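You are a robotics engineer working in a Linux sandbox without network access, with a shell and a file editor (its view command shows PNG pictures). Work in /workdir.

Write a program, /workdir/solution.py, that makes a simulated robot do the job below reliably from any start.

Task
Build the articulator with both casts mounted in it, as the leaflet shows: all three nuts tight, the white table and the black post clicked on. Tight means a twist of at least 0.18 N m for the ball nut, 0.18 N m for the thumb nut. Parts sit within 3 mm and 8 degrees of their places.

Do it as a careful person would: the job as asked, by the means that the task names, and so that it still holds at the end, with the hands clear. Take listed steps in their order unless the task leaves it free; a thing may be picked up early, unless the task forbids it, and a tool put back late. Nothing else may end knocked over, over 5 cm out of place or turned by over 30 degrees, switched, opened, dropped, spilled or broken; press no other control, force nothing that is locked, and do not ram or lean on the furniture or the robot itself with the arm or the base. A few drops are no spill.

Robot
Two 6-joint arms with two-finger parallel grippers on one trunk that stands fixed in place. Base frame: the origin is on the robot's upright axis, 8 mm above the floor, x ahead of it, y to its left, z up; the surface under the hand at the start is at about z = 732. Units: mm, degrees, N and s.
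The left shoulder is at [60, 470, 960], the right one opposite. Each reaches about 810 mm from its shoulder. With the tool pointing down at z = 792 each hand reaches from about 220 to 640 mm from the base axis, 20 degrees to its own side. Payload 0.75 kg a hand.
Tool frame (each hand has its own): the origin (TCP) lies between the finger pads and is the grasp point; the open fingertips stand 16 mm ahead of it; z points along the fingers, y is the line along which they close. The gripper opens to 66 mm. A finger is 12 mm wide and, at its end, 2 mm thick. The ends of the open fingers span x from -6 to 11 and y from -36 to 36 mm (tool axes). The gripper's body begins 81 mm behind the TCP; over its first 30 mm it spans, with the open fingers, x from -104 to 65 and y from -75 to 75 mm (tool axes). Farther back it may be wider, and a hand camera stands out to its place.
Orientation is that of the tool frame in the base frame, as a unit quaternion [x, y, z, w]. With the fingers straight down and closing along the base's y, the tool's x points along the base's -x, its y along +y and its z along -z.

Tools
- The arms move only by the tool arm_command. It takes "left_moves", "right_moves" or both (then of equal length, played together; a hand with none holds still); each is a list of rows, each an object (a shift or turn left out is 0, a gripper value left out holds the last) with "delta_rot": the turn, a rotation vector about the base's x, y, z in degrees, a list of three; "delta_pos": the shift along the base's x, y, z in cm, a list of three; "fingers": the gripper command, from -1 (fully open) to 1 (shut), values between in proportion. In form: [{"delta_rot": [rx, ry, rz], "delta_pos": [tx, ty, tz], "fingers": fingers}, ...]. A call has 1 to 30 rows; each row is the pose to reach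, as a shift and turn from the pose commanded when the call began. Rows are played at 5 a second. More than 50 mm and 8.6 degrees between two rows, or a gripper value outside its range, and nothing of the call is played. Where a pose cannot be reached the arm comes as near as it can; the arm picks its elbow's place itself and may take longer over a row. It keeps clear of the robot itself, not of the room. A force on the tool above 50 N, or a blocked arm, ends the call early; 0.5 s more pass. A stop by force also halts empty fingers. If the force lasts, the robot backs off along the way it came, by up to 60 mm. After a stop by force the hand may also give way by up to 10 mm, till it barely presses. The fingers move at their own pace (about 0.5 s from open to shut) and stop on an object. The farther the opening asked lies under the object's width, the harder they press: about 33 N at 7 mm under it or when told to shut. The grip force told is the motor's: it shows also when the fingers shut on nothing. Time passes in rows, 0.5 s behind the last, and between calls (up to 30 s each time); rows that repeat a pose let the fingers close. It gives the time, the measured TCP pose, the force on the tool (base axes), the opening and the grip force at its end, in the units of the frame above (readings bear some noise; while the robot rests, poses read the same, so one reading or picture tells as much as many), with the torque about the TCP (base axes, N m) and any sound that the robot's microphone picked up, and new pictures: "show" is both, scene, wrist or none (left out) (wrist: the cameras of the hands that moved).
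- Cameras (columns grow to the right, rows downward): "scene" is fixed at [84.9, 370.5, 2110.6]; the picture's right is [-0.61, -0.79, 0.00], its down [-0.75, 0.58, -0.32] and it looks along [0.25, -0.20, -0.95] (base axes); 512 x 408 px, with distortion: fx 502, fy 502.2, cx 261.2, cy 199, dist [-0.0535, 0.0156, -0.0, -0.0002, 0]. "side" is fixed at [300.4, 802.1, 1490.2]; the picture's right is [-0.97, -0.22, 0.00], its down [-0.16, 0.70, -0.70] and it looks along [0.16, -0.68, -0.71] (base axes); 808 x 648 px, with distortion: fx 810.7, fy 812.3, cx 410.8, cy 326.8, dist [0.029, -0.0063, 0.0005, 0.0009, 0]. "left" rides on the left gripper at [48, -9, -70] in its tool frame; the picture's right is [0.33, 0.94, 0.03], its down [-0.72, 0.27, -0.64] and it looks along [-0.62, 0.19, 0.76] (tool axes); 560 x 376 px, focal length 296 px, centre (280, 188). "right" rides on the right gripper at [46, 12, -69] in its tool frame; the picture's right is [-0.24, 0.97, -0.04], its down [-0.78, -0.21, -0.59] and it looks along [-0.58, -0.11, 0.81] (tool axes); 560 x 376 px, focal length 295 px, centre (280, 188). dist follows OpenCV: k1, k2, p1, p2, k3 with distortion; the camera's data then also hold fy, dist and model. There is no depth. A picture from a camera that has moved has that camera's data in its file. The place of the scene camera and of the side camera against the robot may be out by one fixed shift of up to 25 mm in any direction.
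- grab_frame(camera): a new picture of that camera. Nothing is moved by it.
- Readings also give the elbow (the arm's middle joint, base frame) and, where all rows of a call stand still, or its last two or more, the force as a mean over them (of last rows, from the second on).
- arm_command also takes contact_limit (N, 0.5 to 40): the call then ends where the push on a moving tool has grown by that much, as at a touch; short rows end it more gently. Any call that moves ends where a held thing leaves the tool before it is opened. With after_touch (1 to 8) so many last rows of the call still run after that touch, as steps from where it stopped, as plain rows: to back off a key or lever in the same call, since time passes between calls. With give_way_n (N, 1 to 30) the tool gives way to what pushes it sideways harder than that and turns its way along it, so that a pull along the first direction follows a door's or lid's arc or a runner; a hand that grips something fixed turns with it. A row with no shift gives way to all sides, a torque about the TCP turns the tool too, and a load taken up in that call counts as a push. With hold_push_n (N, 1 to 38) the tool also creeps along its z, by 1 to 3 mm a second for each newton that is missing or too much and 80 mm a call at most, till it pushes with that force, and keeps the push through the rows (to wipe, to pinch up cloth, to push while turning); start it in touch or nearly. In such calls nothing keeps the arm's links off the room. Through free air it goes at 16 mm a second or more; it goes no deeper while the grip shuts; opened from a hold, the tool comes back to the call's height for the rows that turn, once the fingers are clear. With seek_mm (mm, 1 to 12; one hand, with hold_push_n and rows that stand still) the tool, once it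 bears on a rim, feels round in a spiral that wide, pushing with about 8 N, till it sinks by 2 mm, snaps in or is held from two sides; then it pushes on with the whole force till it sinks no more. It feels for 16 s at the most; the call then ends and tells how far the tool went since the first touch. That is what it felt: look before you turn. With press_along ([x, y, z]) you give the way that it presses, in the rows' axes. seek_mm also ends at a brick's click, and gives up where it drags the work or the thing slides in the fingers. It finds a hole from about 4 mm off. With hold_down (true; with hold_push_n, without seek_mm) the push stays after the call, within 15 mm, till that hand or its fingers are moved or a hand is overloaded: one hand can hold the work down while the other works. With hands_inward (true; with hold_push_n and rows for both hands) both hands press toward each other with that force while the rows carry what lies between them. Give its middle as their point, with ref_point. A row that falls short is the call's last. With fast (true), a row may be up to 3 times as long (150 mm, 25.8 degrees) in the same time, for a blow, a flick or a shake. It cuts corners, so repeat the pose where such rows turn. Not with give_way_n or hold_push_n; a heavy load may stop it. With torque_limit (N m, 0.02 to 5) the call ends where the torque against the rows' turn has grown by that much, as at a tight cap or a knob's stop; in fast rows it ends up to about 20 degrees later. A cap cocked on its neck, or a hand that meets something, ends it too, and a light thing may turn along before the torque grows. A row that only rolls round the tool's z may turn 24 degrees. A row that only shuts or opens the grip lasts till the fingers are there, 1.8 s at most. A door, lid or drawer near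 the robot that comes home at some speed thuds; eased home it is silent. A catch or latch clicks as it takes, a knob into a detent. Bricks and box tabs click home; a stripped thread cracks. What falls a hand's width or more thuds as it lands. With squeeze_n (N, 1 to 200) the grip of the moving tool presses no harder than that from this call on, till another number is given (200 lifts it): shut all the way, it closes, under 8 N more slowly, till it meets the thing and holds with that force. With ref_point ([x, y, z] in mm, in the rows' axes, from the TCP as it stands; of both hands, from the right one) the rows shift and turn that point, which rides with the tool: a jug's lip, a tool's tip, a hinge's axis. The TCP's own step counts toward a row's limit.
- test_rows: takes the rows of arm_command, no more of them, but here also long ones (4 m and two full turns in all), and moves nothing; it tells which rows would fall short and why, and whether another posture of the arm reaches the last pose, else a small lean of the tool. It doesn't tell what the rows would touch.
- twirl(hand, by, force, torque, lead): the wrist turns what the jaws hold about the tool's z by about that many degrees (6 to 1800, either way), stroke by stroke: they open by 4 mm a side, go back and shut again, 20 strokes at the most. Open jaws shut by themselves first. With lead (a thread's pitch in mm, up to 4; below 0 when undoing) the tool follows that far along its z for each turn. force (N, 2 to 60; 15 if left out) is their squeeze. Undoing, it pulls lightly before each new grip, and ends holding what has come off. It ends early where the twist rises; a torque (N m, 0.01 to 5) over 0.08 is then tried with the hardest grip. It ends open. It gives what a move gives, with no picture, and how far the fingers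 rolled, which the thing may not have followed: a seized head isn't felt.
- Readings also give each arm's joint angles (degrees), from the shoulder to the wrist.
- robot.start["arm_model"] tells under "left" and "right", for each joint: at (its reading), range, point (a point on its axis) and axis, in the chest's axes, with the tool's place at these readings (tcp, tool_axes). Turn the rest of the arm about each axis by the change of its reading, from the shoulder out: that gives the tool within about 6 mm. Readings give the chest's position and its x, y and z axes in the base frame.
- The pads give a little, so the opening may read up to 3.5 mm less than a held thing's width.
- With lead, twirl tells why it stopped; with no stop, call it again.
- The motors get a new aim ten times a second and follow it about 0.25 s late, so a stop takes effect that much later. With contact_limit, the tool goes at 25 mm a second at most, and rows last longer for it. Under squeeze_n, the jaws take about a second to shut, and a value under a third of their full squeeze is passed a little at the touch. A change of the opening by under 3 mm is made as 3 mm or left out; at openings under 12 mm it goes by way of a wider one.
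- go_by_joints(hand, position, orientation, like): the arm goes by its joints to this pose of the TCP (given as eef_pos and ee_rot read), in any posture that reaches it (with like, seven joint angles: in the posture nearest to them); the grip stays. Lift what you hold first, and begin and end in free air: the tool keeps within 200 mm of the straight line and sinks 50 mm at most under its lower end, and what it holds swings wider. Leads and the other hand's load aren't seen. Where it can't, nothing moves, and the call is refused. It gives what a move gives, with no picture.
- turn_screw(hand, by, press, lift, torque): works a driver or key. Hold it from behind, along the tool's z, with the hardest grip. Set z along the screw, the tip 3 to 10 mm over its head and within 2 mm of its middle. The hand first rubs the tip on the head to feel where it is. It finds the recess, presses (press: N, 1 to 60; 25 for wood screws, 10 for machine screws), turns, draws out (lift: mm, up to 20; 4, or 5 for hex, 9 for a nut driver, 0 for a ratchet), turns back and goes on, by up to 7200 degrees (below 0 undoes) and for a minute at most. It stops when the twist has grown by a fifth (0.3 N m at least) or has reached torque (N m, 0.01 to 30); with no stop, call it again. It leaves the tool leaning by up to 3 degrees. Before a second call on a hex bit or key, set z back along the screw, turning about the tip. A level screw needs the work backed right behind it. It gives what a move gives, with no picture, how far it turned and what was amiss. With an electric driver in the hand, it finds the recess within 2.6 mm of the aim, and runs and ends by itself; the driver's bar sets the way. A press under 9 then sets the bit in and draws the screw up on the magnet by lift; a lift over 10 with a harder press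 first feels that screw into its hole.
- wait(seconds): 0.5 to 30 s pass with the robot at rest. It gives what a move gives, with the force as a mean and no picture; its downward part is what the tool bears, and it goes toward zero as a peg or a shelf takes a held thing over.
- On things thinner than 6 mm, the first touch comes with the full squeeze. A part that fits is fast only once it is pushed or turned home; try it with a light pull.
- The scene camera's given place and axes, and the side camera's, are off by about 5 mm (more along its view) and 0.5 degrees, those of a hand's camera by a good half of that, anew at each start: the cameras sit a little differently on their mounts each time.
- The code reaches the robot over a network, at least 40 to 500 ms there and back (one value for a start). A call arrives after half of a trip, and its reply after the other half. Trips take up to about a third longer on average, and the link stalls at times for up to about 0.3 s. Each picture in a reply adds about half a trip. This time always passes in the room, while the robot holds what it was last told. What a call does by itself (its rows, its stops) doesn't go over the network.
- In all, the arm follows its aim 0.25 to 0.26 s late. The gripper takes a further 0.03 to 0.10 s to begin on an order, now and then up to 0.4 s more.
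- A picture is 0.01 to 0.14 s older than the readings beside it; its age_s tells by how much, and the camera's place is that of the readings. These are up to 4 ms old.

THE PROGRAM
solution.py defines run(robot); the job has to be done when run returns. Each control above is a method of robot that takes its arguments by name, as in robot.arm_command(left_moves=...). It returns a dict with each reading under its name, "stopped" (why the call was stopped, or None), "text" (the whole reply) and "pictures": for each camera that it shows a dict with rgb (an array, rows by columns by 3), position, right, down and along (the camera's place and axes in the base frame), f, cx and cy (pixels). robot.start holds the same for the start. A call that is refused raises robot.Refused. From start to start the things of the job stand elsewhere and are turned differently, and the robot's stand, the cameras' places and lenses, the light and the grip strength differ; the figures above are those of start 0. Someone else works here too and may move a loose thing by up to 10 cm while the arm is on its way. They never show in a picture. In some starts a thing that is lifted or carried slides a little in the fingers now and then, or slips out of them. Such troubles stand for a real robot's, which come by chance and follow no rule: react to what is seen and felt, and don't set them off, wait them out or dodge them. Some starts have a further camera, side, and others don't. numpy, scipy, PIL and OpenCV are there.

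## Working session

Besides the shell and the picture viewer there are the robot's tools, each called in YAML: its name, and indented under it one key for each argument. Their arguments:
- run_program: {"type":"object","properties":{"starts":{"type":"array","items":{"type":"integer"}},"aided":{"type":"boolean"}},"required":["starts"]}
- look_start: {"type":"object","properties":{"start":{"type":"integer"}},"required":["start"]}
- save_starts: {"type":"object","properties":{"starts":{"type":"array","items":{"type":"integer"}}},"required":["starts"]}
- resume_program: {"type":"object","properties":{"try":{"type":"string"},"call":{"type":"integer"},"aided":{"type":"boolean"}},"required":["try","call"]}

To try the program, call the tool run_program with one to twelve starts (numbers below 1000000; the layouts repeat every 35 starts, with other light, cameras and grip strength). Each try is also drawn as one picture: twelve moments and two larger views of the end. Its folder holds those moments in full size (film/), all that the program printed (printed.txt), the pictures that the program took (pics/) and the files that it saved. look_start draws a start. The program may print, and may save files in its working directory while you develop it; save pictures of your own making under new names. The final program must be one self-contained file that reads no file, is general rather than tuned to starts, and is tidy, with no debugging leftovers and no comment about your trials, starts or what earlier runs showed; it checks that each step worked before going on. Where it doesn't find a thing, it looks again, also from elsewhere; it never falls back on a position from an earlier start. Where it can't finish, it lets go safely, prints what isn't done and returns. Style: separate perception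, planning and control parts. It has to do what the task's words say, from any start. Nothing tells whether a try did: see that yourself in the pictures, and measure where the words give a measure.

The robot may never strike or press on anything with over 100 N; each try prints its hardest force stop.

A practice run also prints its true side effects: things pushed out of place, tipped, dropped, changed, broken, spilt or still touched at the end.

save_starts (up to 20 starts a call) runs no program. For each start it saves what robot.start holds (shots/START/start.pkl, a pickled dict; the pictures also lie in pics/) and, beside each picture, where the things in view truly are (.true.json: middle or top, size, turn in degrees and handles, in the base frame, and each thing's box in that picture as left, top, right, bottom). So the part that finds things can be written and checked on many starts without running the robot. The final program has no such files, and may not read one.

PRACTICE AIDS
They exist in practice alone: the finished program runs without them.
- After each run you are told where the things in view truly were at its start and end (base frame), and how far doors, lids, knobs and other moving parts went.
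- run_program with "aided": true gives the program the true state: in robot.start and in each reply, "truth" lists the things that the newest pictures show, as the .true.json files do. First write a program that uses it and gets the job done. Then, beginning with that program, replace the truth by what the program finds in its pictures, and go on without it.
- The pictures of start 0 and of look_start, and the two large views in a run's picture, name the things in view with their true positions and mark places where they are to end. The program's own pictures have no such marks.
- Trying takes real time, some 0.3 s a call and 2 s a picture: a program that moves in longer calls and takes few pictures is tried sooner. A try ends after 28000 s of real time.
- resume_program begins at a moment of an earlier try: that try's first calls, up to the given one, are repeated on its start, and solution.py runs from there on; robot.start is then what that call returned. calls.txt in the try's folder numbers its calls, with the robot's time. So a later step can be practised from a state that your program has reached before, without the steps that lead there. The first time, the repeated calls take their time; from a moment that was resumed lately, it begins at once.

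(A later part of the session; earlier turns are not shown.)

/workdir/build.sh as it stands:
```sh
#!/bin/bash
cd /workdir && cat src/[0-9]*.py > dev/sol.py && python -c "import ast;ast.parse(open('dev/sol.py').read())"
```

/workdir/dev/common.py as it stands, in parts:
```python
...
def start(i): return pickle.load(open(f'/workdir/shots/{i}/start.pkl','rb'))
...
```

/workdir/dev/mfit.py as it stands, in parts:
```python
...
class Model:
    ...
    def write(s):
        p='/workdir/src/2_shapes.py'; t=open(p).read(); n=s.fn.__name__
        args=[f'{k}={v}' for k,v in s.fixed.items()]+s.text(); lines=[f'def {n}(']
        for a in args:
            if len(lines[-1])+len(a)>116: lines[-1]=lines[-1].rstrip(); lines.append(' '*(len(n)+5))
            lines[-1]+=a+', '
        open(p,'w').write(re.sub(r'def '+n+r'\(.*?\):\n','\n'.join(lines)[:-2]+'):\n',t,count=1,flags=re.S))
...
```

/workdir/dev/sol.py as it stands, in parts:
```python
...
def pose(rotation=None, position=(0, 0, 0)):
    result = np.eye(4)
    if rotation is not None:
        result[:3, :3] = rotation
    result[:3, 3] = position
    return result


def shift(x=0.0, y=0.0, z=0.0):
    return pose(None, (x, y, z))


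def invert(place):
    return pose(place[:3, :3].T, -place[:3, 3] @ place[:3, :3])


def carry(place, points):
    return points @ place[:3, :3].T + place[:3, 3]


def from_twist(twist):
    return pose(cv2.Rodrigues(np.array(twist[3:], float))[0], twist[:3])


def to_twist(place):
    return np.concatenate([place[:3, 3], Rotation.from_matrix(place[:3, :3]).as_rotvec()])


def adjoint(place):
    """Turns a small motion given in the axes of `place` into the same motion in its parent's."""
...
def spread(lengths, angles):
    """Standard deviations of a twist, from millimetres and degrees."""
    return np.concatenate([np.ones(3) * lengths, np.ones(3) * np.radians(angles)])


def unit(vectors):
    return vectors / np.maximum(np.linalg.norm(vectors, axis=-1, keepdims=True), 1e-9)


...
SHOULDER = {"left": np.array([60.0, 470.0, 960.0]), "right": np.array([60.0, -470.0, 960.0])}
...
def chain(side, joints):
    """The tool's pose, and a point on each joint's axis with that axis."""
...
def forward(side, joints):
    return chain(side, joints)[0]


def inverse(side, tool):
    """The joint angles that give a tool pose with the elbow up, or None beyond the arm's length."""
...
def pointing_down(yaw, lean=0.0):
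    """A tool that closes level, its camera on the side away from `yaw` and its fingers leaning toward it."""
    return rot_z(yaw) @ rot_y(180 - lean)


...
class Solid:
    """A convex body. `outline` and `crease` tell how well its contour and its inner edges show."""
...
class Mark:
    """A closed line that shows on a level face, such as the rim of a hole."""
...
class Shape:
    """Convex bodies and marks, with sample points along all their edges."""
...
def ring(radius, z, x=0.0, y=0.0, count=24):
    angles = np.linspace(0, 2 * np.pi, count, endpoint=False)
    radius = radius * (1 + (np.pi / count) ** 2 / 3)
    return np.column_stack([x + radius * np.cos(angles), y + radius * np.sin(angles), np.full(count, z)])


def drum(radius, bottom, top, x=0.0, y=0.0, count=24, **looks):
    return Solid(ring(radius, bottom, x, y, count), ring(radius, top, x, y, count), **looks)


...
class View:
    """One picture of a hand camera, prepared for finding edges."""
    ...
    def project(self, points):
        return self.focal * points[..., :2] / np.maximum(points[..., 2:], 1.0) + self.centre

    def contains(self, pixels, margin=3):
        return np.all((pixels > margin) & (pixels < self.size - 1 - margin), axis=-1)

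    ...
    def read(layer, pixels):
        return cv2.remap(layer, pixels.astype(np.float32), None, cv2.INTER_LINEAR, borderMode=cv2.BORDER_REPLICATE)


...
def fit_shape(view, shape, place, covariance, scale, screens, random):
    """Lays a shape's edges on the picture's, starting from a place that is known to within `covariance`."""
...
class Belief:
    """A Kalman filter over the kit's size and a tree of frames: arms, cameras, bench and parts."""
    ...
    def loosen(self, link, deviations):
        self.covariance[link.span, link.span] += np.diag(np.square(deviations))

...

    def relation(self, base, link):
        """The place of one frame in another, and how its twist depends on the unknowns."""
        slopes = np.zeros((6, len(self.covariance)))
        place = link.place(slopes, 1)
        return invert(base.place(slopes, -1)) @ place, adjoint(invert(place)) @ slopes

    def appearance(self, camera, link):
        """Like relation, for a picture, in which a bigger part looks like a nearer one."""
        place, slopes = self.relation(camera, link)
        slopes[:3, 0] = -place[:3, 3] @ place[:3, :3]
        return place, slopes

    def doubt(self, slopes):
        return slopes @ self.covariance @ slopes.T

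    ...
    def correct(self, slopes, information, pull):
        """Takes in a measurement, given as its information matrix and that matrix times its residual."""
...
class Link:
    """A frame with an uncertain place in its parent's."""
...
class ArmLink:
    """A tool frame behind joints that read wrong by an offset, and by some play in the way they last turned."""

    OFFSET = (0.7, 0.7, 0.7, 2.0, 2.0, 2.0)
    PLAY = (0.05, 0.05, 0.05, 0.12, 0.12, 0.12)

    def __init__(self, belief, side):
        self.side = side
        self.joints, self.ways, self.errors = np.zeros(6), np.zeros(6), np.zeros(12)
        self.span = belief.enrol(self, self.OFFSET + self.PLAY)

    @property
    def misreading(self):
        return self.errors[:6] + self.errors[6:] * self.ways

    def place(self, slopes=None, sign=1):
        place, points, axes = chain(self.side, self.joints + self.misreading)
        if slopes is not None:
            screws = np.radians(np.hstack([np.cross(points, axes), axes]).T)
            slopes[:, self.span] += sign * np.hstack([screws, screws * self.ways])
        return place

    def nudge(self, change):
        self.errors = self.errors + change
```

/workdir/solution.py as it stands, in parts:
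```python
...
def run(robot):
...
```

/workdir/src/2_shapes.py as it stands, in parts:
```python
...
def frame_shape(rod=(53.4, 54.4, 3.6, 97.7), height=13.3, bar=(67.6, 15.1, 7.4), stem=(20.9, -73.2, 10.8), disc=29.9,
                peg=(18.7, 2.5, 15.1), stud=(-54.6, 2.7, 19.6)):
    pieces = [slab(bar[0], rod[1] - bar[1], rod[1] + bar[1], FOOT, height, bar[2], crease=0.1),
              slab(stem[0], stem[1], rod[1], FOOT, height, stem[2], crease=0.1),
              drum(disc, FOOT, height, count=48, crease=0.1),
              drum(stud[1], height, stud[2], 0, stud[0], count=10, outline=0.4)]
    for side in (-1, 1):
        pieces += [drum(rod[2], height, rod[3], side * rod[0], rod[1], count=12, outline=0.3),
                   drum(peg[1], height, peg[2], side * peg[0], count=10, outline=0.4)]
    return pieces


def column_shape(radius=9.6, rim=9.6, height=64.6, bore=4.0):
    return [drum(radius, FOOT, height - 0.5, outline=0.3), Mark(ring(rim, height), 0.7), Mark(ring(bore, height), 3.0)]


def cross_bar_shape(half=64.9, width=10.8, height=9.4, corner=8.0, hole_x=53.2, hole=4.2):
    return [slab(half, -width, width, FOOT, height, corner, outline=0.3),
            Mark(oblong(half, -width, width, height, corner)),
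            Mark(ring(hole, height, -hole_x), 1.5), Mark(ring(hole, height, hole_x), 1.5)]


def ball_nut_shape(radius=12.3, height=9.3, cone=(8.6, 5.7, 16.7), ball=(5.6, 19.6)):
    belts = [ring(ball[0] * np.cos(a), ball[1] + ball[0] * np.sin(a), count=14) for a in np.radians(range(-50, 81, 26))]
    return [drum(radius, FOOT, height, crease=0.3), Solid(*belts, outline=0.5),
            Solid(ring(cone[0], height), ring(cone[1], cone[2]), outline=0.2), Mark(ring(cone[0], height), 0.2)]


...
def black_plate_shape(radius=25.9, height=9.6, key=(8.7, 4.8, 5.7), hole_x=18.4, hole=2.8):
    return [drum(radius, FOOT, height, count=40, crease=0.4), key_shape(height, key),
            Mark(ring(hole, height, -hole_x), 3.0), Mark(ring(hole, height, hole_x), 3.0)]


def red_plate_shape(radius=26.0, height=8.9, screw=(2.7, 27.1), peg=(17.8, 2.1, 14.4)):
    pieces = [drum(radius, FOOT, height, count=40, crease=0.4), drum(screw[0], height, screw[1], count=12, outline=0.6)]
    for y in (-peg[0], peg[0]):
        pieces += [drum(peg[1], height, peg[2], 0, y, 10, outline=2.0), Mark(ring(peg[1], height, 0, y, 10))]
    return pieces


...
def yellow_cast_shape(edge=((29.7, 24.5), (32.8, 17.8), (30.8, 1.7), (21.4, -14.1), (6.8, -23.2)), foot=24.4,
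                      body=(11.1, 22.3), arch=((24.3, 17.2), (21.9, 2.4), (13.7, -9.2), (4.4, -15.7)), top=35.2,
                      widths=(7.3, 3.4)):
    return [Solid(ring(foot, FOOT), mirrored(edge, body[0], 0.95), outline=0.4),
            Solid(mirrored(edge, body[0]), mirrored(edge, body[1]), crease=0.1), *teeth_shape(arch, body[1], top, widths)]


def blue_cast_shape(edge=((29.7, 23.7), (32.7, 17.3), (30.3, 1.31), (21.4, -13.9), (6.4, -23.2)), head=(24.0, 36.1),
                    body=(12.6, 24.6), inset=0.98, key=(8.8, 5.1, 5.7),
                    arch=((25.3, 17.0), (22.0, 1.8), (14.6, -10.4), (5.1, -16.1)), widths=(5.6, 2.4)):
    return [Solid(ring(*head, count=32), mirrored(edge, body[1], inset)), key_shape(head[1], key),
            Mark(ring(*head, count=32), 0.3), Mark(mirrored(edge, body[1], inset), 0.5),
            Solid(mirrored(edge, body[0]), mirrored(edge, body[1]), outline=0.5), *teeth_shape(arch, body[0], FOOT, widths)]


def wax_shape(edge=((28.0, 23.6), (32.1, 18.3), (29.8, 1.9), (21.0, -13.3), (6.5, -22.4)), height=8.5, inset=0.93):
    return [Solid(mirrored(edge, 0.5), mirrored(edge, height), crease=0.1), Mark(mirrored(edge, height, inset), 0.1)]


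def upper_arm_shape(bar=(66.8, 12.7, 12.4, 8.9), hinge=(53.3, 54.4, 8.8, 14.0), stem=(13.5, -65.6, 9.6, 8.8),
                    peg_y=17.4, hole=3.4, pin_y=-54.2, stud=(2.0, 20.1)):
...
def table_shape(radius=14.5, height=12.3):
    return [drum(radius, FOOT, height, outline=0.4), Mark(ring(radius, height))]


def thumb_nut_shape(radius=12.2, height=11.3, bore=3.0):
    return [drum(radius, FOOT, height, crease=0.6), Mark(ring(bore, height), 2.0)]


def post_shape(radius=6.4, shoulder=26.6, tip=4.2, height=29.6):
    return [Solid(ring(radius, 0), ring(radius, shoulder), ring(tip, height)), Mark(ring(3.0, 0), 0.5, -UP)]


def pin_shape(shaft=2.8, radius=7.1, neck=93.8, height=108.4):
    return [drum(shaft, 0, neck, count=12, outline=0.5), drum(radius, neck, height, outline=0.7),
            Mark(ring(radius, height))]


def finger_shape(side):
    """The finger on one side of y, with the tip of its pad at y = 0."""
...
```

View /workdir/view/a.png

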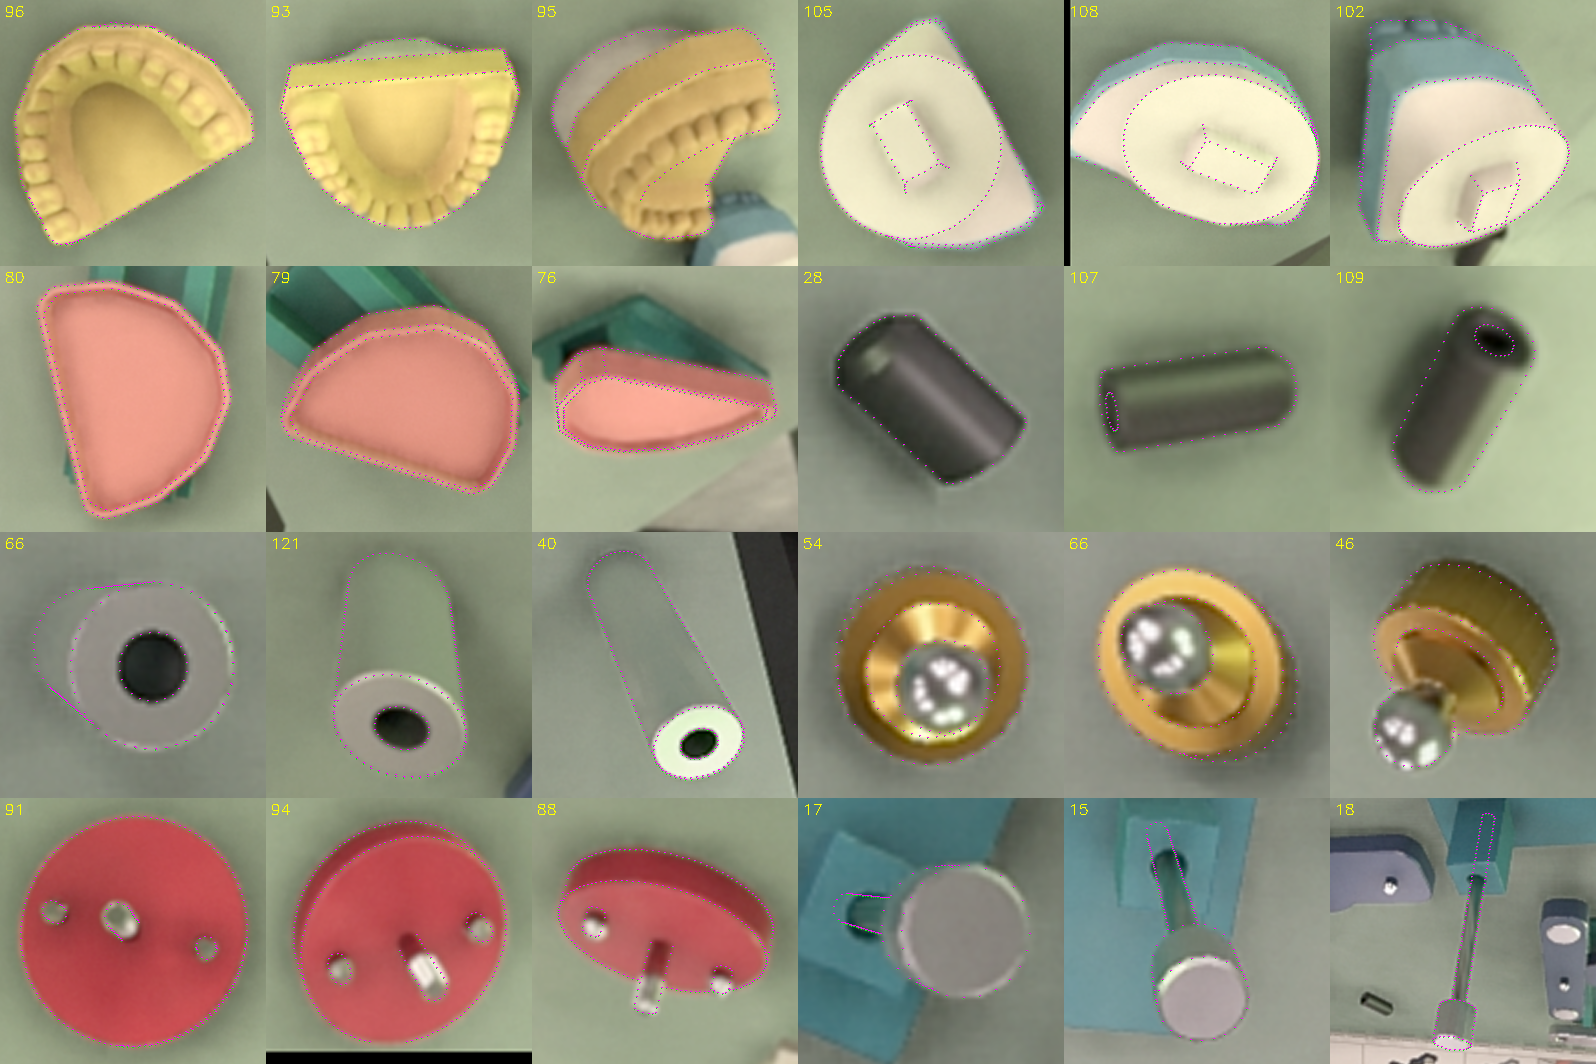

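```bash
cd /workdir/src && python - <<'E'
import re
s=open('2_shapes.py').read()
s=re.sub(r"def thumb_nut_shape.*?\n\n\n","""def thumb_nut_shape(radius=12.2, collar=4.0, height=14.3, bore=3.0):
    return [drum(radius, collar, height, crease=0.6), drum(7.0, 0, collar, outline=0), Mark(ring(bore, height), 2.0)]


""",s,count=1,flags=re.S)
s=s.replace("peg=(18.7, 2.5, 15.1)","peg=(18.4, 2.5, 17.0)")
open('2_shapes.py','w').write(s)
E
../build.sh; cd ../dev; cat > cmdfit.py <<'E'
from mfit import *
from scipy.optimize import least_squares
def tau(h,q,W):
    T,P,A=chain(h,q); return np.r_[np.cross(A[:3],P[3]-P[:3])@W[:3]/1000,A[3:]@W[3:]]
for run in('008_start21','006_start0','006_start1'):
  L=pickle.load(open(f'/workdir/runs/{run}/log.pkl','rb'))
  for h in L:
    E=[e for e in L[h] if 'Q' in e and not e['stop']]
    if not E: print(run,L[h][0].keys()); continue
    Bs=[forward(h,e['Q'][-1]) for e in E]; q=np.array([e['q'] for e in E]); t=np.array([tau(h,e['q'],e['W']) for e in E])
    def res(p):
        R=Rotation.from_rotvec(p[3:6],degrees=True).as_matrix()
        return (np.array([inverse(h,pose(B[:3,:3]@R,B[:3,3]+p[:3])) if e['Q'][-1][2]>28 else e['q']+p[6:12]-p[12:18]*tt for B,e,tt in zip(Bs,E,t)])-p[6:12]+p[12:18]*t-q).ravel()
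    p0=np.r_[np.zeros(12),.8,.62,.5,3,1.5,5]
    r=least_squares(lambda p:np.r_[res(p),p[:12]*.02],p0,loss='soft_l1',f_scale=.2)
    mad=lambda x:1.48*np.median(abs(x.reshape(-1,6)),0)
    print(run,h,len(E),'before',mad(res(p0)),'after',mad(res(r.x)),'\n   E',r.x[:6],'off',r.x[6:12],'c',r.x[12:])
E
python cmdfit.py
```

```text
008_start21 left 225 before [0.5  0.87 1.32 1.33 1.31 0.95] after [0.16 0.35 0.28 0.24 0.27 0.4 ] 
   E [-0.28  0.48  8.16  0.89 -0.8  -0.  ] off [-0.   -1.09 -0.31 -0.01  0.09  0.  ] c [0.16 0.61 0.37 3.6  1.45 0.55]
008_start21 right 179 before [0.55 0.71 1.45 1.58 2.42 1.44] after [0.14 0.31 0.33 0.22 0.26 0.42] 
   E [ 0.81  0.52 10.48 -1.05 -0.8   0.03] off [-0.02 -0.91 -0.57  0.03  0.17 -0.01] c [0.15 0.6  0.44 4.17 1.69 2.26]
006_start0 left 121 before [0.47 0.38 1.68 0.56 1.44 0.35] after [0.2  0.3  0.36 0.18 0.28 0.37] 
   E [-1.25  1.2   9.48  0.61 -0.84  0.04] off [-0.06 -1.29 -0.54  0.09  0.54 -0.04] c [0.23 0.64 0.38 3.06 0.95 3.03]
006_start0 right 118 before [0.35 1.08 1.85 0.35 1.33 0.27] after [0.21 0.29 0.38 0.18 0.36 0.29] 
   E [-0.36 -0.89 11.12 -1.22 -0.65  0.02] off [-0.03 -0.86 -0.62  0.02  0.22 -0.03] c [0.4  0.64 0.32 2.83 0.86 5.64]
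006_start1 left 117 before [0.35 0.28 1.25 0.33 1.23 0.32] after [0.18 0.29 0.28 0.18 0.29 0.28] 
   E [ 0.36 -0.1  10.75  0.85 -0.79 -0.01] off [ 0.02 -1.24 -0.67  0.04  0.56  0.01] c [0.25 0.63 0.44 3.07 1.28 4.71]
006_start1 right 118 before [0.35 0.54 1.26 0.27 0.77 0.34] after [0.19 0.26 0.23 0.14 0.22 0.3 ] 
   E [-0.48  0.44 11.05 -1.03 -0.69 -0.01] off [ 0.09 -1.07 -0.55  0.03  0.27  0.02] c [0.32 0.62 0.39 2.6  1.05 4.1 ]
```

```bash
cd /workdir/dev; cat > cmdfit.py <<'E'
from mfit import *
from scipy.optimize import least_squares
def tau(h,q,W):
    T,P,A=chain(h,q); return np.r_[np.cross(A[:3],P[3]-P[:3])@W[:3]/1000,A[3:]@W[3:]]
def grav(h,q):
    T,P,A=chain(h,q); g=np.zeros(6)
    for m,c,n in [(.8,(P[1]+P[2])/2,2),(.75,(P[2]+P[3])/2,3),(.85,P[3]+T[:3,2]*95-T[:3,0]*5,6)]: g[:n]+=(np.cross(A,c-P)@[0,0,-9.81*m/1000])[:n]
    return g
for run in('008_start21','006_start0','006_start1','006_start20'):
  L=pickle.load(open(f'/workdir/runs/{run}/log.pkl','rb')); st=start(int(run[9:]))
  for h in L:
    E=[e for e in L[h] if 'Q' in e and not e['stop'] and e['Q'][-1][2]>35]
    Bs=[forward(h,e['Q'][-1]) for e in E]; q=np.array([e['q'] for e in E]); g=np.array([grav(h,x) for x in q]); dq=q-[e['q0'] for e in E]; s=np.sign(dq); ok=abs(dq)>1
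    t=np.array([tau(h,e['q'],e['W']) for e in E])
    def res(p):
        R=Rotation.from_rotvec(p[3:6],degrees=True).as_matrix()
        return ((np.array([inverse(h,pose(B[:3,:3]@R,B[:3,3]+p[:3])) for B in Bs])+p[6:12]*g-p[12:18]*s-p[18:24]*s*abs(g)-q)*ok)
    r=least_squares(lambda p:np.r_[res(p).ravel(),p*.02,p[[21,22,23,11]]*3],np.zeros(24),loss='soft_l1',f_scale=.2); x=res(r.x)
    print(run,h,'mad',np.array([1.48*np.median(abs(x[ok[:,j],j])) for j in range(6)]),'E',r.x[:6],'\n   sag',r.x[6:12],'band',r.x[12:18],r.x[19:21],'tau',np.array([np.median((-t*s)[ok[:,j],j]) for j in range(6)]))
    q0=inverse(h,kin.read(st,h)); T0=forward(h,q0); print('   start cmd-q',inverse(h,pose(T0[:3,:3]@Rotation.from_rotvec(r.x[3:6],degrees=True).as_matrix(),T0[:3,3]+r.x[:3]))-q0,'g',grav(h,q0)[1:3])
E
python cmdfit.py
```

```text
008_start21 left mad [0.12 0.17 0.27 0.23 0.19 0.27] E [-0.08  0.35  7.32  0.91 -0.81 -0.06] 
   sag [0.   0.19 0.11 0.79 0.35 0.  ] band [0.19 0.74 0.38 0.25 0.37 0.24] [0.07 0.04] tau [ 0.09  1.68  1.46  0.07  0.27 -0.01]
   start cmd-q [ 0.   -0.9  -0.18  0.04 -0.13 -0.06] g [5.75 3.62]
008_start21 right mad [0.08 0.19 0.29 0.21 0.24 0.23] E [ 0.69  0.59  9.48 -1.05 -0.84 -0.01] 
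   sag [-0.    0.16  0.15  0.53  0.22  0.  ] band [0.17 0.65 0.03 0.22 0.36 0.29] [0.07 0.13] tau [ 0.15  1.53  1.15  0.06  0.22 -0.01]
   start cmd-q [-0.01 -0.9  -0.42 -0.04 -0.03 -0.01] g [6.93 3.62]
006_start0 left mad [0.12 0.21 0.32 0.16 0.31 0.22] E [-0.85  1.53  5.99  0.67 -0.77  0.02] 
   sag [-0.    0.2   0.1  -0.04 -0.02  0.  ] band [0.19 1.05 2.92 0.25 0.36 0.38] [ 0.02 -0.7 ] tau [0.17 1.45 1.15 0.05 0.23 0.01]
   start cmd-q [ 0.13 -0.87 -0.09 -0.04 -0.06  0.15] g [4.92 3.6 ]
006_start0 right mad [0.14 0.22 0.46 0.15 0.29 0.23] E [-0.67 -0.7   9.64 -1.27 -0.72  0.02] 
   sag [ 0.    0.17  0.15  0.76  1.52 -0.  ] band [0.23 0.77 1.52 0.22 0.29 0.38] [ 0.07 -0.28] tau [0.19 1.6  1.21 0.06 0.25 0.01]
   start cmd-q [ 0.05 -1.15  0.02 -0.04 -0.33  0.06] g [7.38 3.54]
006_start1 left mad [0.13 0.15 0.2  0.25 0.17 0.21] E [ 1.14 -0.43  6.91  0.89 -0.78 -0.03] 
   sag [-0.    0.16  0.15  0.42  0.76 -0.  ] band [0.2  0.77 1.32 0.29 0.37 0.35] [ 0.07 -0.19] tau [0.12 1.42 1.27 0.05 0.19 0.01]
   start cmd-q [ 0.07 -0.68 -0.39  0.04 -0.11  0.03] g [5.8  3.61]
006_start1 right mad [0.1  0.1  0.18 0.17 0.22 0.21] E [ 0.2   0.21  9.34 -1.02 -0.76  0.02] 
   sag [0.   0.17 0.14 0.86 0.59 0.  ] band [0.21 0.45 0.93 0.21 0.29 0.36] [ 0.09 -0.11] tau [0.1  1.38 1.19 0.06 0.2  0.01]
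   start cmd-q [-0.01 -0.9  -0.41  0.02  0.04  0.01] g [6.75 3.62]
006_start20 left mad [0.1  0.21 0.26 0.19 0.21 0.22] E [ 0.11 -0.21  6.48  0.44 -0.93  0.05] 
   sag [ 0.    0.19  0.11  0.64  0.7  -0.  ] band [0.22 0.26 0.42 0.29 0.34 0.33] [0.14 0.07] tau [ 0.14  1.16  1.5   0.07  0.26 -0.  ]
   start cmd-q [ 0.01 -0.68 -0.37 -0.06  0.02  0.06] g [5.28 3.63]
006_start20 right mad [0.12 0.13 0.19 0.14 0.22 0.2 ] E [ 0.09  0.56 11.15 -1.2  -0.75  0.01] 
   sag [-0.    0.18  0.11  0.9   0.81  0.  ] band [0.21 0.77 0.9  0.21 0.34 0.36] [ 0.06 -0.1 ] tau [0.16 1.55 1.05 0.06 0.2  0.01]
   start cmd-q [-0.   -1.06 -0.36  0.08  0.02  0.01] g [7.54 3.62]
```

```bash
cd /workdir/src && python - <<'E'
s=open('4_belief.py').read()
s=s.replace('''    def relation(self, base, link):''','''    def fade(self, link, memory, deviations):
        """Lets a small error that changes with the posture keep only a share of its value."""
        link.local = from_twist(memory * to_twist(link.local))
        self.covariance[link.span] *= memory
        self.covariance[:, link.span] *= memory
        self.loosen(link, deviations * np.sqrt(1 - memory ** 2))

    def relation(self, base, link):''')
s=s.replace('''        self.side = side
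        self.joints''','''        self.side = side
        self.stand = Link(belief, None, pose(None, SHOULDER[side]), spread(1.0, 0.15))
        self.joints''')
s=s.replace('''        place, points, axes = chain(self.side, self.joints + self.misreading)
''','''        stand = self.stand.place(slopes, sign) @ pose(None, -SHOULDER[self.side])
        place, points, axes = chain(self.side, self.joints + self.misreading)
''').replace('''screws * self.ways])
        return place''','''screws * self.ways])
        return stand @ place''').replace("OFFSET = (0.7, 0.7, 0.7, 2.0, 2.0, 2.0)","OFFSET = (0.5, 0.5, 0.5, 1.8, 1.8, 2.0)")
open('4_belief.py','w').write(s)
E
cat >> 2_shapes.py <<'E'

FINGERS = {side: Shape(finger_shape(side)) for side in (-1, 1)}
FINGERTIP = np.array([3.2, 0.0, 17.0])
FULL_OPENING = 66.0


@dataclass
class Kind:
    """What the parts of one sort have in common."""

    name: str
    shape: Shape
    period: float  # the turn about z after which it looks the same; 0 if it is round


FRAME = Kind("frame", Shape(frame_shape()), 360)
COLUMN = Kind("column", Shape(column_shape()), 0)
CROSS_BAR = Kind("cross bar", Shape(cross_bar_shape()), 180)
BALL_NUT = Kind("ball nut", Shape(ball_nut_shape()), 0)
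BLACK_PLATE = Kind("black plate", Shape(black_plate_shape()), 180)
TABLE = Kind("pin table", Shape(table_shape()), 0)
YELLOW_CAST = Kind("yellow cast", Shape(yellow_cast_shape()), 360)
WAX = Kind("wax bite", Shape(wax_shape()), 360)
BLUE_CAST = Kind("blue cast", Shape(blue_cast_shape()), 360)
RED_PLATE = Kind("red plate", Shape(red_plate_shape()), 180)
ARM = Kind("upper arm", Shape(upper_arm_shape()), 360)
THUMB_NUT = Kind("thumb nut", Shape(thumb_nut_shape()), 0)
POST = Kind("prop post", Shape(post_shape()), 0)
PIN = Kind("incisal pin", Shape(pin_shape()), 0)

E
cat > 5_world.py <<'E'

def tool_reading(reply, side):
    return pose(Rotation.from_quat(reply[f"{side}_ee_rot"]).as_matrix(), reply[f"{side}_eef_pos"])


def camera_reading(picture):
    left, _, right = np.linalg.svd(np.array([picture["right"], picture["down"], picture["along"]], float).T)
    return pose(left @ right, picture["position"])


class Part(Link):
    """A thing of the job, with its believed place."""

    def __init__(self, belief, kind, parent, local, deviations):
        super().__init__(belief, parent, local, deviations)
        self.kind, self.shape = kind, kind.shape


@dataclass
class Shot:
    """A hand camera's picture with the posture it was taken in."""

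    side: str
    view: View
    joints: np.ndarray
    ways: np.ndarray
    opening: float


class Hand:
    """Where one gripper and its camera truly are."""

    SLOP = spread(0.3, 0.07)

    def __init__(self, belief, side, start):
        self.belief, self.side = belief, side
        self.arm = ArmLink(belief, side)
        self.tool = Link(belief, self.arm, np.eye(4), self.SLOP)
        mount = invert(tool_reading(start, side)) @ camera_reading(start["pictures"][side])
        self.camera = Link(belief, self.tool, mount, spread((2.5, 2.5, 4.0), 0.3))
        self.opening = FULL_OPENING

    def take_posture(self, joints, ways, opening):
        moved = np.abs((joints - self.arm.joints) / (20, 20, 30, 40, 40, 120)).sum()
        if moved:
            self.belief.fade(self.tool, 0.95 * np.exp(-moved), self.SLOP)
        self.arm.joints, self.arm.ways, self.opening = joints, ways, opening

    def joints_for(self, tool):
        """The joint readings at which the tool truly has this pose, or None."""
        stand = self.arm.stand.place() @ pose(None, -SHOULDER[self.side])
        joints = inverse(self.side, invert(stand) @ tool @ invert(self.tool.local))
        return None if joints is None else joints - self.arm.misreading

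    def finger_screens(self):
        return [(shape, invert(self.camera.local) @ shift(y=side * self.opening / 2), 0.7)
                for side, shape in FINGERS.items()]


class World:
    """What is known of the bench, the parts and the hands."""

    def __init__(self, start):
        self.belief = Belief()
        self.random = np.random.default_rng(0)
        self.hands = {side: Hand(self.belief, side, start) for side in SHOULDER}
        self.bench = Link(self.belief, None, shift(z=738.0), spread((0, 0, 9.0), 0))
        self.parts = []

    @property
    def scale(self):
        return self.belief.scale

    @property
    def bench_height(self):
        return self.bench.local[2, 3]

    def sized(self, place):
        return place @ np.diag([self.scale] * 3 + [1.0])

    def recall(self, shot):
        """Puts the hand that took a shot back into that posture, and returns it."""
        hand = self.hands[shot.side]
        hand.take_posture(shot.joints, shot.ways, shot.opening)
        return hand

    def absorb(self, camera, link, fit, centre, radius):
        """Corrects the belief by a fit, allowing for edges that show a little off their true place."""
        place, slopes = self.belief.appearance(camera, link)
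        if not isinstance(link, Part):
            slopes[:, 0] = 0
        ray = centre - invert(place)[:3, 3]
        blur = 0.0009 * np.linalg.norm(ray)
        floor = block_diag(blur ** 2 * (np.eye(3) + np.outer(ray, ray) / radius ** 2), (1.5 * blur / radius) ** 2 * np.eye(3))
        about = adjoint(pose(None, centre))
        damping = np.linalg.inv(np.eye(6) + fit.information @ about @ floor @ about.T)
        self.belief.correct(slopes, damping @ fit.information, damping @ fit.pull)

    def see_fingers(self, shot):
        """Finds the camera's seat on the hand from the fingers in its picture."""
        hand = self.recall(shot)
        both = Shape([Solid(solid.corners + (0, side * shot.opening / 2, 0), outline=solid.outline)
                      for side, shape in FINGERS.items() for solid in shape.solids])
        place, slopes = self.belief.relation(hand.camera, hand.tool)
        fit = fit_shape(shot.view, both, place, self.belief.doubt(slopes), 1.0, [], self.random)
        if fit and fit.quality > 0.55:
            self.absorb(hand.camera, hand.tool, fit, np.zeros(3), shot.opening / 2)
        return fit

    def screens(self, hand, part):
        back = invert(hand.camera.place())
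        middle = carry(back @ part.place(), part.shape.centre)
        screens = hand.finger_screens()
        for other in self.parts:
            place = back @ self.sized(other.place())
            aside = np.linalg.norm(np.cross(carry(place, other.shape.centre), unit(middle)))
            if other is not part and aside < other.shape.radius + part.shape.radius:
                screens.append((other.shape, place, -0.3))
        return screens

    def match(self, shot, part, slack=spread(0.3, 0.3)):
        """Fits a part to a shot near its believed place, without changing the belief."""
        hand = self.recall(shot)
        place, slopes = self.belief.appearance(hand.camera, part)
        middle = carry(place, part.shape.centre)
        if middle[2] < 30 or not shot.view.contains(shot.view.project(middle), -part.shape.radius * 250 / middle[2]):
            return None
        covariance = self.belief.doubt(slopes) + np.diag(slack ** 2)
        return fit_shape(shot.view, part.shape, place, covariance, self.scale, self.screens(hand, part), self.random)

    def see(self, shot, part, least_share=0.3):
        """Corrects the belief by what a shot shows of a part. Returns the fit if the part was there."""
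        fit = self.match(shot, part)
        if fit is None or fit.share < least_share or fit.quality < 0.42:
            return None
        corners = self.scale * part.shape.corners
        self.absorb(self.hands[shot.side].camera, part, fit, self.scale * part.shape.centre, np.ptp(corners[:, 0]) / 2)
        return fit

E
cat > 8_control.py <<'E'

# ======================================================================================
# Control
# ======================================================================================

class Trouble(Exception):
    """A step did not come off as it should."""


class Arm:
    """Drives one arm. Its joints are soft and stick, so each aim leads its joint by a learnt angle."""

    LINK_WEIGHTS = (7.8, 7.4, 8.3)  # N: upper arm, forearm, hand
    SAG = np.array([0.0, 0.175, 0.13, 0.75, 0.6, 0.0])  # degrees for each N m of the arm's own weight
    SOFTNESS = np.array([1.2, 0.62, 0.5, 3.0, 1.5, 5.0])  # degrees for each N m of a load
    STICTION = np.array([0.14, 0.7, 0.3, 0.18, 0.3, 0.25])  # degrees
    NEGLIGIBLE = np.array([0.012, 0.03, 0.02, 0.04, 0.04, 0.12])  # degrees

    def __init__(self, robot, hand):
        self.robot, self.hand, self.side = robot, hand, hand.side
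        self.joints = inverse(self.side, tool_reading(robot.start, self.side))
        self.ways = np.zeros(6)
        self.learnt = {way: np.zeros(6) for way in (-1, 1)}
        self.aim = self.joints + self.lead(self.joints, self.ways)
        self.take_reply(robot.start)

    @property
    def tool(self):
        self.hand.take_posture(self.joints, self.ways, self.opening)
        return self.hand.tool.place()

    def take_reply(self, reply):
        joints = inverse(self.side, tool_reading(reply, self.side))
        self.ways = np.where(np.abs(joints - self.joints) > 0.2, np.sign(joints - self.joints), self.ways)
        self.reply, self.joints, self.opening = reply, joints, reply[f"{self.side}_gripper_width"]
        self.hand.take_posture(self.joints, self.ways, self.opening)

    def weight_torques(self, joints):
        tool, points, axes = chain(self.side, joints)
        centres = (points[1] + points[2]) / 2, (points[2] + points[3]) / 2, carry(tool, np.array([-5.0, 0, -105.0]))
        torques = np.zeros(6)
        for weight, centre, count in zip(self.LINK_WEIGHTS, centres, (2, 3, 6)):
            torques[:count] -= weight * np.cross(axes, centre - points)[:count, 2] / 1000
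        return torques

    def lead(self, joints, ways):
        """How far the aim has to lie from the joints to turn them these ways, or to leave them at rest."""
        weight = self.weight_torques(joints)
        learnt = ((1 + ways) * self.learnt[1] + (1 - ways) * self.learnt[-1]) / 2
        return ways * (self.STICTION + 0.07 * np.abs(weight)) - self.SAG * weight + learnt

    def strain(self):
        """How far friction and contact hold each joint from its aim, by the motors' torques."""
        _, points, axes = chain(self.side, self.joints)
        force = self.reply.get(f"{self.side}_mean force", self.reply[f"{self.side}_ft_force"])
        inner = np.cross(axes[:3], points[3] - points[:3]) @ force / 1000
        return self.SOFTNESS * np.concatenate([inner, axes[3:] @ self.reply[f"{self.side}_torque"]])

    def reckon_aim(self):
        """Works out the aim after a call in which the robot changed it by itself."""
        self.aim = self.joints - self.SAG * self.weight_torques(self.joints) - self.strain()
        self.learnt = {way: np.zeros(6) for way in (-1, 1)}

    def play(self, aims, opening=None, **options):
        """Sends the aims, with as many rows between them as the robot's limits ask for."""
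        rows, last = [], self.aim
        for aim in aims:
            step = to_twist(invert(forward(self.side, last)) @ forward(self.side, aim))
            count = int(max(np.linalg.norm(step[:3]) / 48, np.degrees(np.linalg.norm(step[3:])) / 8.3)) + 1
            rows.extend(np.linspace(last, aim, count + 1)[1:])
            last = aim
        grip = {} if opening is None else {"fingers": float(np.clip(1 - 2 * opening / FULL_OPENING, -1, 1))}
        show = options.pop("show", "none")
        while rows:
            batch, rows = rows[:30], rows[30:]
            origin = forward(self.side, self.aim)
            moves = [dict(delta_pos=((tool[:3, 3] - origin[:3, 3]) / 10).tolist(),
                          delta_rot=np.degrees(to_twist(pose(tool[:3, :3] @ origin[:3, :3].T))[3:]).tolist(), **grip)
                     for tool in (forward(self.side, aim) for aim in batch)]
            reply = self.robot.arm_command(**{f"{self.side}_moves": moves}, show="none" if rows else show, **options)
            self.take_reply(reply)
            if reply["stopped"]:
                self.reckon_aim()
                return False
            self.aim = batch[-1]
        return True

    def follow(self, path, free=True, rest=2, **options):
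        """Takes the joints along a path. In free air, it learns the lead from where they end."""
        start, aims = self.joints, []
        for before, joints in zip([start, *path], path):
            ways = np.sign(joints - before) * (np.abs(joints - before) > self.NEGLIGIBLE)
            aims.append(joints + self.lead(joints, ways))
        if not self.play(aims + aims[-1:] * rest, **options):
            raise Trouble(f"the {self.side} arm was stopped: {self.reply['stopped']}")
        if free and rest:
            for way, learnt in self.learnt.items():
                learnt += np.where(ways == way, 0.7, 0.2 * np.abs(ways)) * (path[-1] - self.joints)
                np.clip(learnt, -1.0, 1.0, out=learnt)

    def joints_for(self, tool):
        joints = self.hand.joints_for(tool)
        if joints is None:
            raise Trouble(f"the {self.side} arm cannot reach that far")
        return joints

    def line(self, goal, step):
        start = self.tool
        twist = to_twist(invert(start) @ goal)
        count = int(max(np.linalg.norm(twist[:3]) / step, np.degrees(np.linalg.norm(twist[3:])) / 7.5)) + 1
        return [self.joints_for(start @ from_twist(twist * k / count)) for k in range(1, count + 1)]

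    def move(self, goal, step=20.0, **options):
        """Takes the tool along a straight line."""
        self.follow(self.line(goal, step), **options)

    def miss(self, goal, point):
        """How far a point that rides with the tool is from where it should be."""
        return carry(self.tool, point) - carry(goal, point)

    def settle(self, goal, point, tolerance, tries=6):
        """Brings a point that rides with the tool right over its place."""
        for _ in range(tries):
            miss = self.miss(goal, point)
            if np.linalg.norm(miss[:2]) < tolerance and abs(miss[2]) < 0.5 + 2 * tolerance:
                break
            self.move(goal)

    def shot(self):
        """A picture from where the arm rests."""
        if self.side not in (self.reply.get("pictures") or {}):
            self.play([self.aim], show="wrist")
        return Shot(self.side, View(self.reply["pictures"][self.side]), self.joints, self.ways, self.opening)

E
../build.sh; cd ..; cat > solution.py <<'E'
import sys; sys.path.insert(0,'/workdir/dev')
from sol import *
import pickle
np.set_printoptions(precision=2,suppress=True,linewidth=200)
def run(robot):
    W=World(robot.start); A=Arm(robot,W.hands['left']); rnd=np.random.default_rng(1); log=[]; f=open('log.txt','w')
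    pl=A.play
    def play(aims,**kw):
        q0=A.joints; r=pl(aims,**kw); log.append((q0,np.array(aims),A.joints,A.strain())); return r
    A.play=play
    P=np.array([0,0,40.])
    for k in range(8):
        G=pose(pointing_down(rnd.uniform(-120,40),rnd.uniform(-10,10)),[rnd.uniform(400,500),rnd.uniform(180,400),930])
        A.move(shift(z=30)@G,35); A.move(shift(z=10)@G,10); s=f'{A.miss(shift(z=10)@G,P)} ->'
        G=shift(*rnd.normal(size=2))@G
        for i in range(5): A.move(G); s+=f'{A.miss(G,P)}'
        s+=' down '
        for d in(2,5,10,30): A.move(shift(z=-d)@G,5); s+=f'{A.miss(shift(z=-d)@G,P)}'
        print(s,file=f); print('    ',A.learnt[1],A.learnt[-1],file=f,flush=True)
    pickle.dump(log,open('log.pkl','wb'))
E
```

```text
(no output)
```

run_program:
  starts: [0]
  aided: true

```text
start 0: the program ran to its end; ended at 147 s after 88 calls; force stops 0; side effects: none; picture: runs/010_start0/film.png
truly, at the start (base frame, mm): articulator frame middle [446.0, 88.0, 782.0], turned -96.0 degrees; column middle [417.0, 413.0, 765.0], turned -156.0 degrees; column middle [331.0, 430.0, 765.0], turned -33.0 degrees; cross bar middle [581.0, 294.0, 753.0], turned 71.0 degrees; black mounting plate middle [574.0, -53.0, 740.0], turned -112.0 degrees; yellow mounted cast middle [635.0, -157.0, 751.0], turned -31.0 degrees; wax bite middle [536.0, -166.0, 752.0], turned -98.0 degrees; blue mounted cast middle [371.0, -95.0, 754.0], turned 174.0 degrees; red mounting plate middle [589.0, 48.0, 747.0], turned -54.0 degrees; upper arm middle [484.0, 305.0, 758.0], turned -104.0 degrees; incisal pin middle [397.0, 198.0, 797.0], turned -70.0 degrees; ball nut middle [337.0, 75.0, 746.0], turned 117.0 degrees; ball nut middle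 [286.0, 73.0, 746.0], turned -61.0 degrees; pin table middle [290.0, 163.0, 739.0], turned 175.0 degrees; thumb nut middle [450.0, -74.0, 740.0], turned 59.0 degrees; prop post middle [542.0, 405.0, 739.0], turned 141.0 degrees
truly, at the end (base frame, mm): articulator frame middle [446.0, 88.0, 782.0], turned -96.0 degrees; column middle [417.0, 413.0, 765.0], turned -156.0 degrees; column middle [331.0, 430.0, 765.0], turned -33.0 degrees; cross bar middle [581.0, 294.0, 753.0], turned 71.0 degrees; black mounting plate middle [574.0, -53.0, 740.0], turned -112.0 degrees; yellow mounted cast middle [635.0, -157.0, 751.0], turned -31.0 degrees; wax bite middle [536.0, -166.0, 752.0], turned -98.0 degrees; blue mounted cast middle [371.0, -95.0, 754.0], turned 174.0 degrees; red mounting plate middle [589.0, 48.0, 747.0], turned -54.0 degrees; upper arm middle [484.0, 305.0, 758.0], turned -104.0 degrees; incisal pin middle [397.0, 198.0, 797.0], turned -70.0 degrees; ball nut middle [337.0, 75.0, 746.0], turned 117.0 degrees; ball nut middle [286.0, 73.0, 746.0], turned -61.0 degrees; pin table middle [290.0, 163.0, 739.0], turned 175.0 degrees; thumb nut middle [450.0, -74.0, 740.0], turned 59.0 degrees; prop post middle [542.0, 405.0, 739.0], turned 141.0 degrees
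```

```bash
cd /workdir; cat $(ls -d runs/* | tail -1)/log.txt
```

```text
[-0.43 -0.37 -0.81] ->[ 0.68 -0.6   0.5 ][ 0.69 -0.63  0.92][-0.32  1.   -0.44][-0.34  0.78 -0.72][ 0.63 -0.3   0.61] down [-0.08  0.15 -0.3 ][ 0.15  0.08 -0.21][0.64 0.62 0.13][-0.37  0.31 -0.72]
     [ 0.09 -0.24 -0.35 -0.42  0.09  0.69] [ 0.07 -0.1  -0.02 -0.52  0.38  0.33]
[ 0.08 -0.43 -0.39] ->[-1.    1.12 -3.6 ][ 1.86 -1.2   3.8 ][-0.11  0.24 -0.3 ][-0.82 -0.99 -0.19][-0.78 -0.85 -0.3 ] down [ 0.97  1.45 -0.3 ][-0.13  0.15  1.7 ][ 0.25 -0.04  0.3 ][ 0.45 -0.14  0.7 ]
     [ 0.06 -0.32 -0.17 -0.21 -0.24 -0.02] [-0.07 -0.19  0.47 -0.08  0.14  0.03]
[ 0.06  0.86 -0.28] ->[ 0.23 -0.11  0.8 ][-0.65 -1.19  0.5 ][0.74 1.23 0.3 ][-0.16 -0.57  0.4 ][-1.19 -0.32 -1.31] down [ 0.09 -0.22  0.4 ][-0.55  0.63 -0.5 ][ 0.35  0.23 -0.8 ][ 0.12 -0.73 -1.  ]
     [ 0.11 -0.29 -0.39 -0.22 -0.01 -0.02] [ 0.1  -0.09  0.36 -0.12  0.5   0.4 ]
[-0.89  1.3  -0.08] ->[ 0.6  -0.29  0.09][-0.51  0.22  0.2 ][ 0.07  1.33 -0.49][0.74 0.78 0.01][ 0.43  0.27 -0.1 ] down [-0.47  0.48  0.21][-0.38  0.28  0.41][ 1.24 -0.22  1.41][-0.15  0.08 -2.29]
     [ 0.   -0.21 -0.48 -0.33  0.34 -0.06] [-0.06 -0.08 -0.31 -0.23  0.49  0.4 ]
[1.2  1.35 1.2 ] ->[-0.17 -2.53  1.69][ 0.03 -0.93  0.1 ][ 2.33 -1.74  2.11][-1.16  1.23 -1.1 ][ 0.66 -1.31  2.2 ] down [-0.15  0.3  -0.21][ 0.37 -0.36 -0.99][-0.63  0.38 -0.19][ 0.39  0.37 -0.7 ]
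     [-0.03 -0.29 -0.38 -0.19 -0.07 -0.13] [ 0.09 -0.21  0.22  0.04  0.41  0.28]
[-0.34  0.78  2.4 ] ->[-0.12  0.46 -0.4 ][ 0.55  0.29 -0.5 ][0.75 0.09 0.1 ][ 0.44 -0.52 -0.1 ][ 0.43 -0.52 -0.3 ] down [ 1.05  1.13 -1.61][ 2.1  -0.37  1.3 ][-1.64  0.06 -1.7 ][-0.83  0.45  1.1 ]
     [-0.1  -0.3  -0.18 -0.38  0.06 -0.38] [-0.03 -0.41  0.3  -0.12  0.2   0.  ]
[ 0.22  0.22 -0.7 ] ->[ 1.05 -0.39  1.1 ][-0.98  0.24 -1.1 ][-1.58  0.08 -1.1 ][-1.73  0.18 -0.5 ][ 0.4  -1.44  0.9 ] down [ 2.42  0.89 -0.3 ][1.49 0.71 1.1 ][-1.33 -0.62 -2.  ][ 0.2  -1.09  1.3 ]
     [-0.1  -0.5  -0.06 -0.11  0.22 -0.42] [ 0.03 -0.3   0.09  0.05  0.21  0.09]
[-1.56  1.99 -1.71] ->[-0.35  1.37 -1.52][-0.52 -0.71  0.99][-0.7  -0.81 -1.4 ][-0.27 -0.57 -0.3 ][0.13 0.35 0.08] down [ 1.2  -0.51  0.4 ][ 0.24 -0.26  0.1 ][0.65 0.05 0.1 ][-0.54  0.65  0.7 ]
     [-0.   -0.02 -0.73 -0.2   0.38 -0.18] [ 0.05 -0.16 -0.28 -0.28  0.7   0.16]
```

```bash
cd /workdir; cat > solution.py <<'E'
import sys; sys.path.insert(0,'/workdir/dev')
from sol import *
import pickle
np.set_printoptions(precision=2,suppress=True,linewidth=250)
def run(robot):
    W=World(robot.start); A=Arm(robot,W.hands['left']); f=open('log.txt','w')
    G=pose(pointing_down(-30,0),[480,300,930])
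    A.move(shift(z=30)@G,35); A.move(G,10)
    base=A.joints+A.lead(A.joints,np.zeros(6)); A.play([base]*3)
    for jig in(0,.5):
      for j,st in((0,.05),(3,.1),(4,.1),(2,.12)):
        q0=A.joints; out=[]; cr=[]; oth=[]
        seq=[*range(1,11),*range(9,-8,-1)]
        for k in seq:
            a=base+np.eye(6)[j]*st*k
            A.play([a-np.eye(6)[1]*jig,a,a,a]); out.append(A.joints[j]-q0[j])
        q1=A.joints; A.play([a]*8)
        print(jig,j,st,np.array(out),'creep',A.joints-q1,'others',A.joints-q0,file=f,flush=True)
        A.play([base]*2)
E
```

```text
(no output)
```

run_program:
  starts: [0]
  aided: true

```text
start 0: the program ran to its end; ended at 382 s after 235 calls; force stops 0; side effects: none; picture: runs/011_start0/film.png
truly, at the start (base frame, mm): articulator frame middle [446.0, 88.0, 782.0], turned -96.0 degrees; column middle [417.0, 413.0, 765.0], turned -156.0 degrees; column middle [331.0, 430.0, 765.0], turned -33.0 degrees; cross bar middle [581.0, 294.0, 753.0], turned 71.0 degrees; black mounting plate middle [574.0, -53.0, 740.0], turned -112.0 degrees; yellow mounted cast middle [635.0, -157.0, 751.0], turned -31.0 degrees; wax bite middle [536.0, -166.0, 752.0], turned -98.0 degrees; blue mounted cast middle [371.0, -95.0, 754.0], turned 174.0 degrees; red mounting plate middle [589.0, 48.0, 747.0], turned -54.0 degrees; upper arm middle [484.0, 305.0, 758.0], turned -104.0 degrees; incisal pin middle [397.0, 198.0, 797.0], turned -70.0 degrees; ball nut middle [337.0, 75.0, 746.0], turned 117.0 degrees; ball nut middle [286.0, 73.0, 746.0], turned -61.0 degrees; pin table middle [290.0, 163.0, 739.0], turned 175.0 degrees; thumb nut middle [450.0, -74.0, 740.0], turned 59.0 degrees; prop post middle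 [542.0, 405.0, 739.0], turned 141.0 degrees
truly, at the end (base frame, mm): articulator frame middle [446.0, 88.0, 782.0], turned -96.0 degrees; column middle [417.0, 413.0, 765.0], turned -156.0 degrees; column middle [331.0, 430.0, 765.0], turned -33.0 degrees; cross bar middle [581.0, 294.0, 753.0], turned 71.0 degrees; black mounting plate middle [574.0, -53.0, 740.0], turned -112.0 degrees; yellow mounted cast middle [635.0, -157.0, 751.0], turned -31.0 degrees; wax bite middle [536.0, -166.0, 752.0], turned -98.0 degrees; blue mounted cast middle [371.0, -95.0, 754.0], turned 174.0 degrees; red mounting plate middle [589.0, 48.0, 747.0], turned -54.0 degrees; upper arm middle [484.0, 305.0, 758.0], turned -104.0 degrees; incisal pin middle [397.0, 198.0, 797.0], turned -70.0 degrees; ball nut middle [337.0, 75.0, 746.0], turned 117.0 degrees; ball nut middle [286.0, 73.0, 746.0], turned -61.0 degrees; pin table middle [290.0, 163.0, 739.0], turned 175.0 degrees; thumb nut middle [450.0, -74.0, 740.0], turned 59.0 degrees; prop post middle [542.0, 405.0, 739.0], turned 141.0 degrees
```

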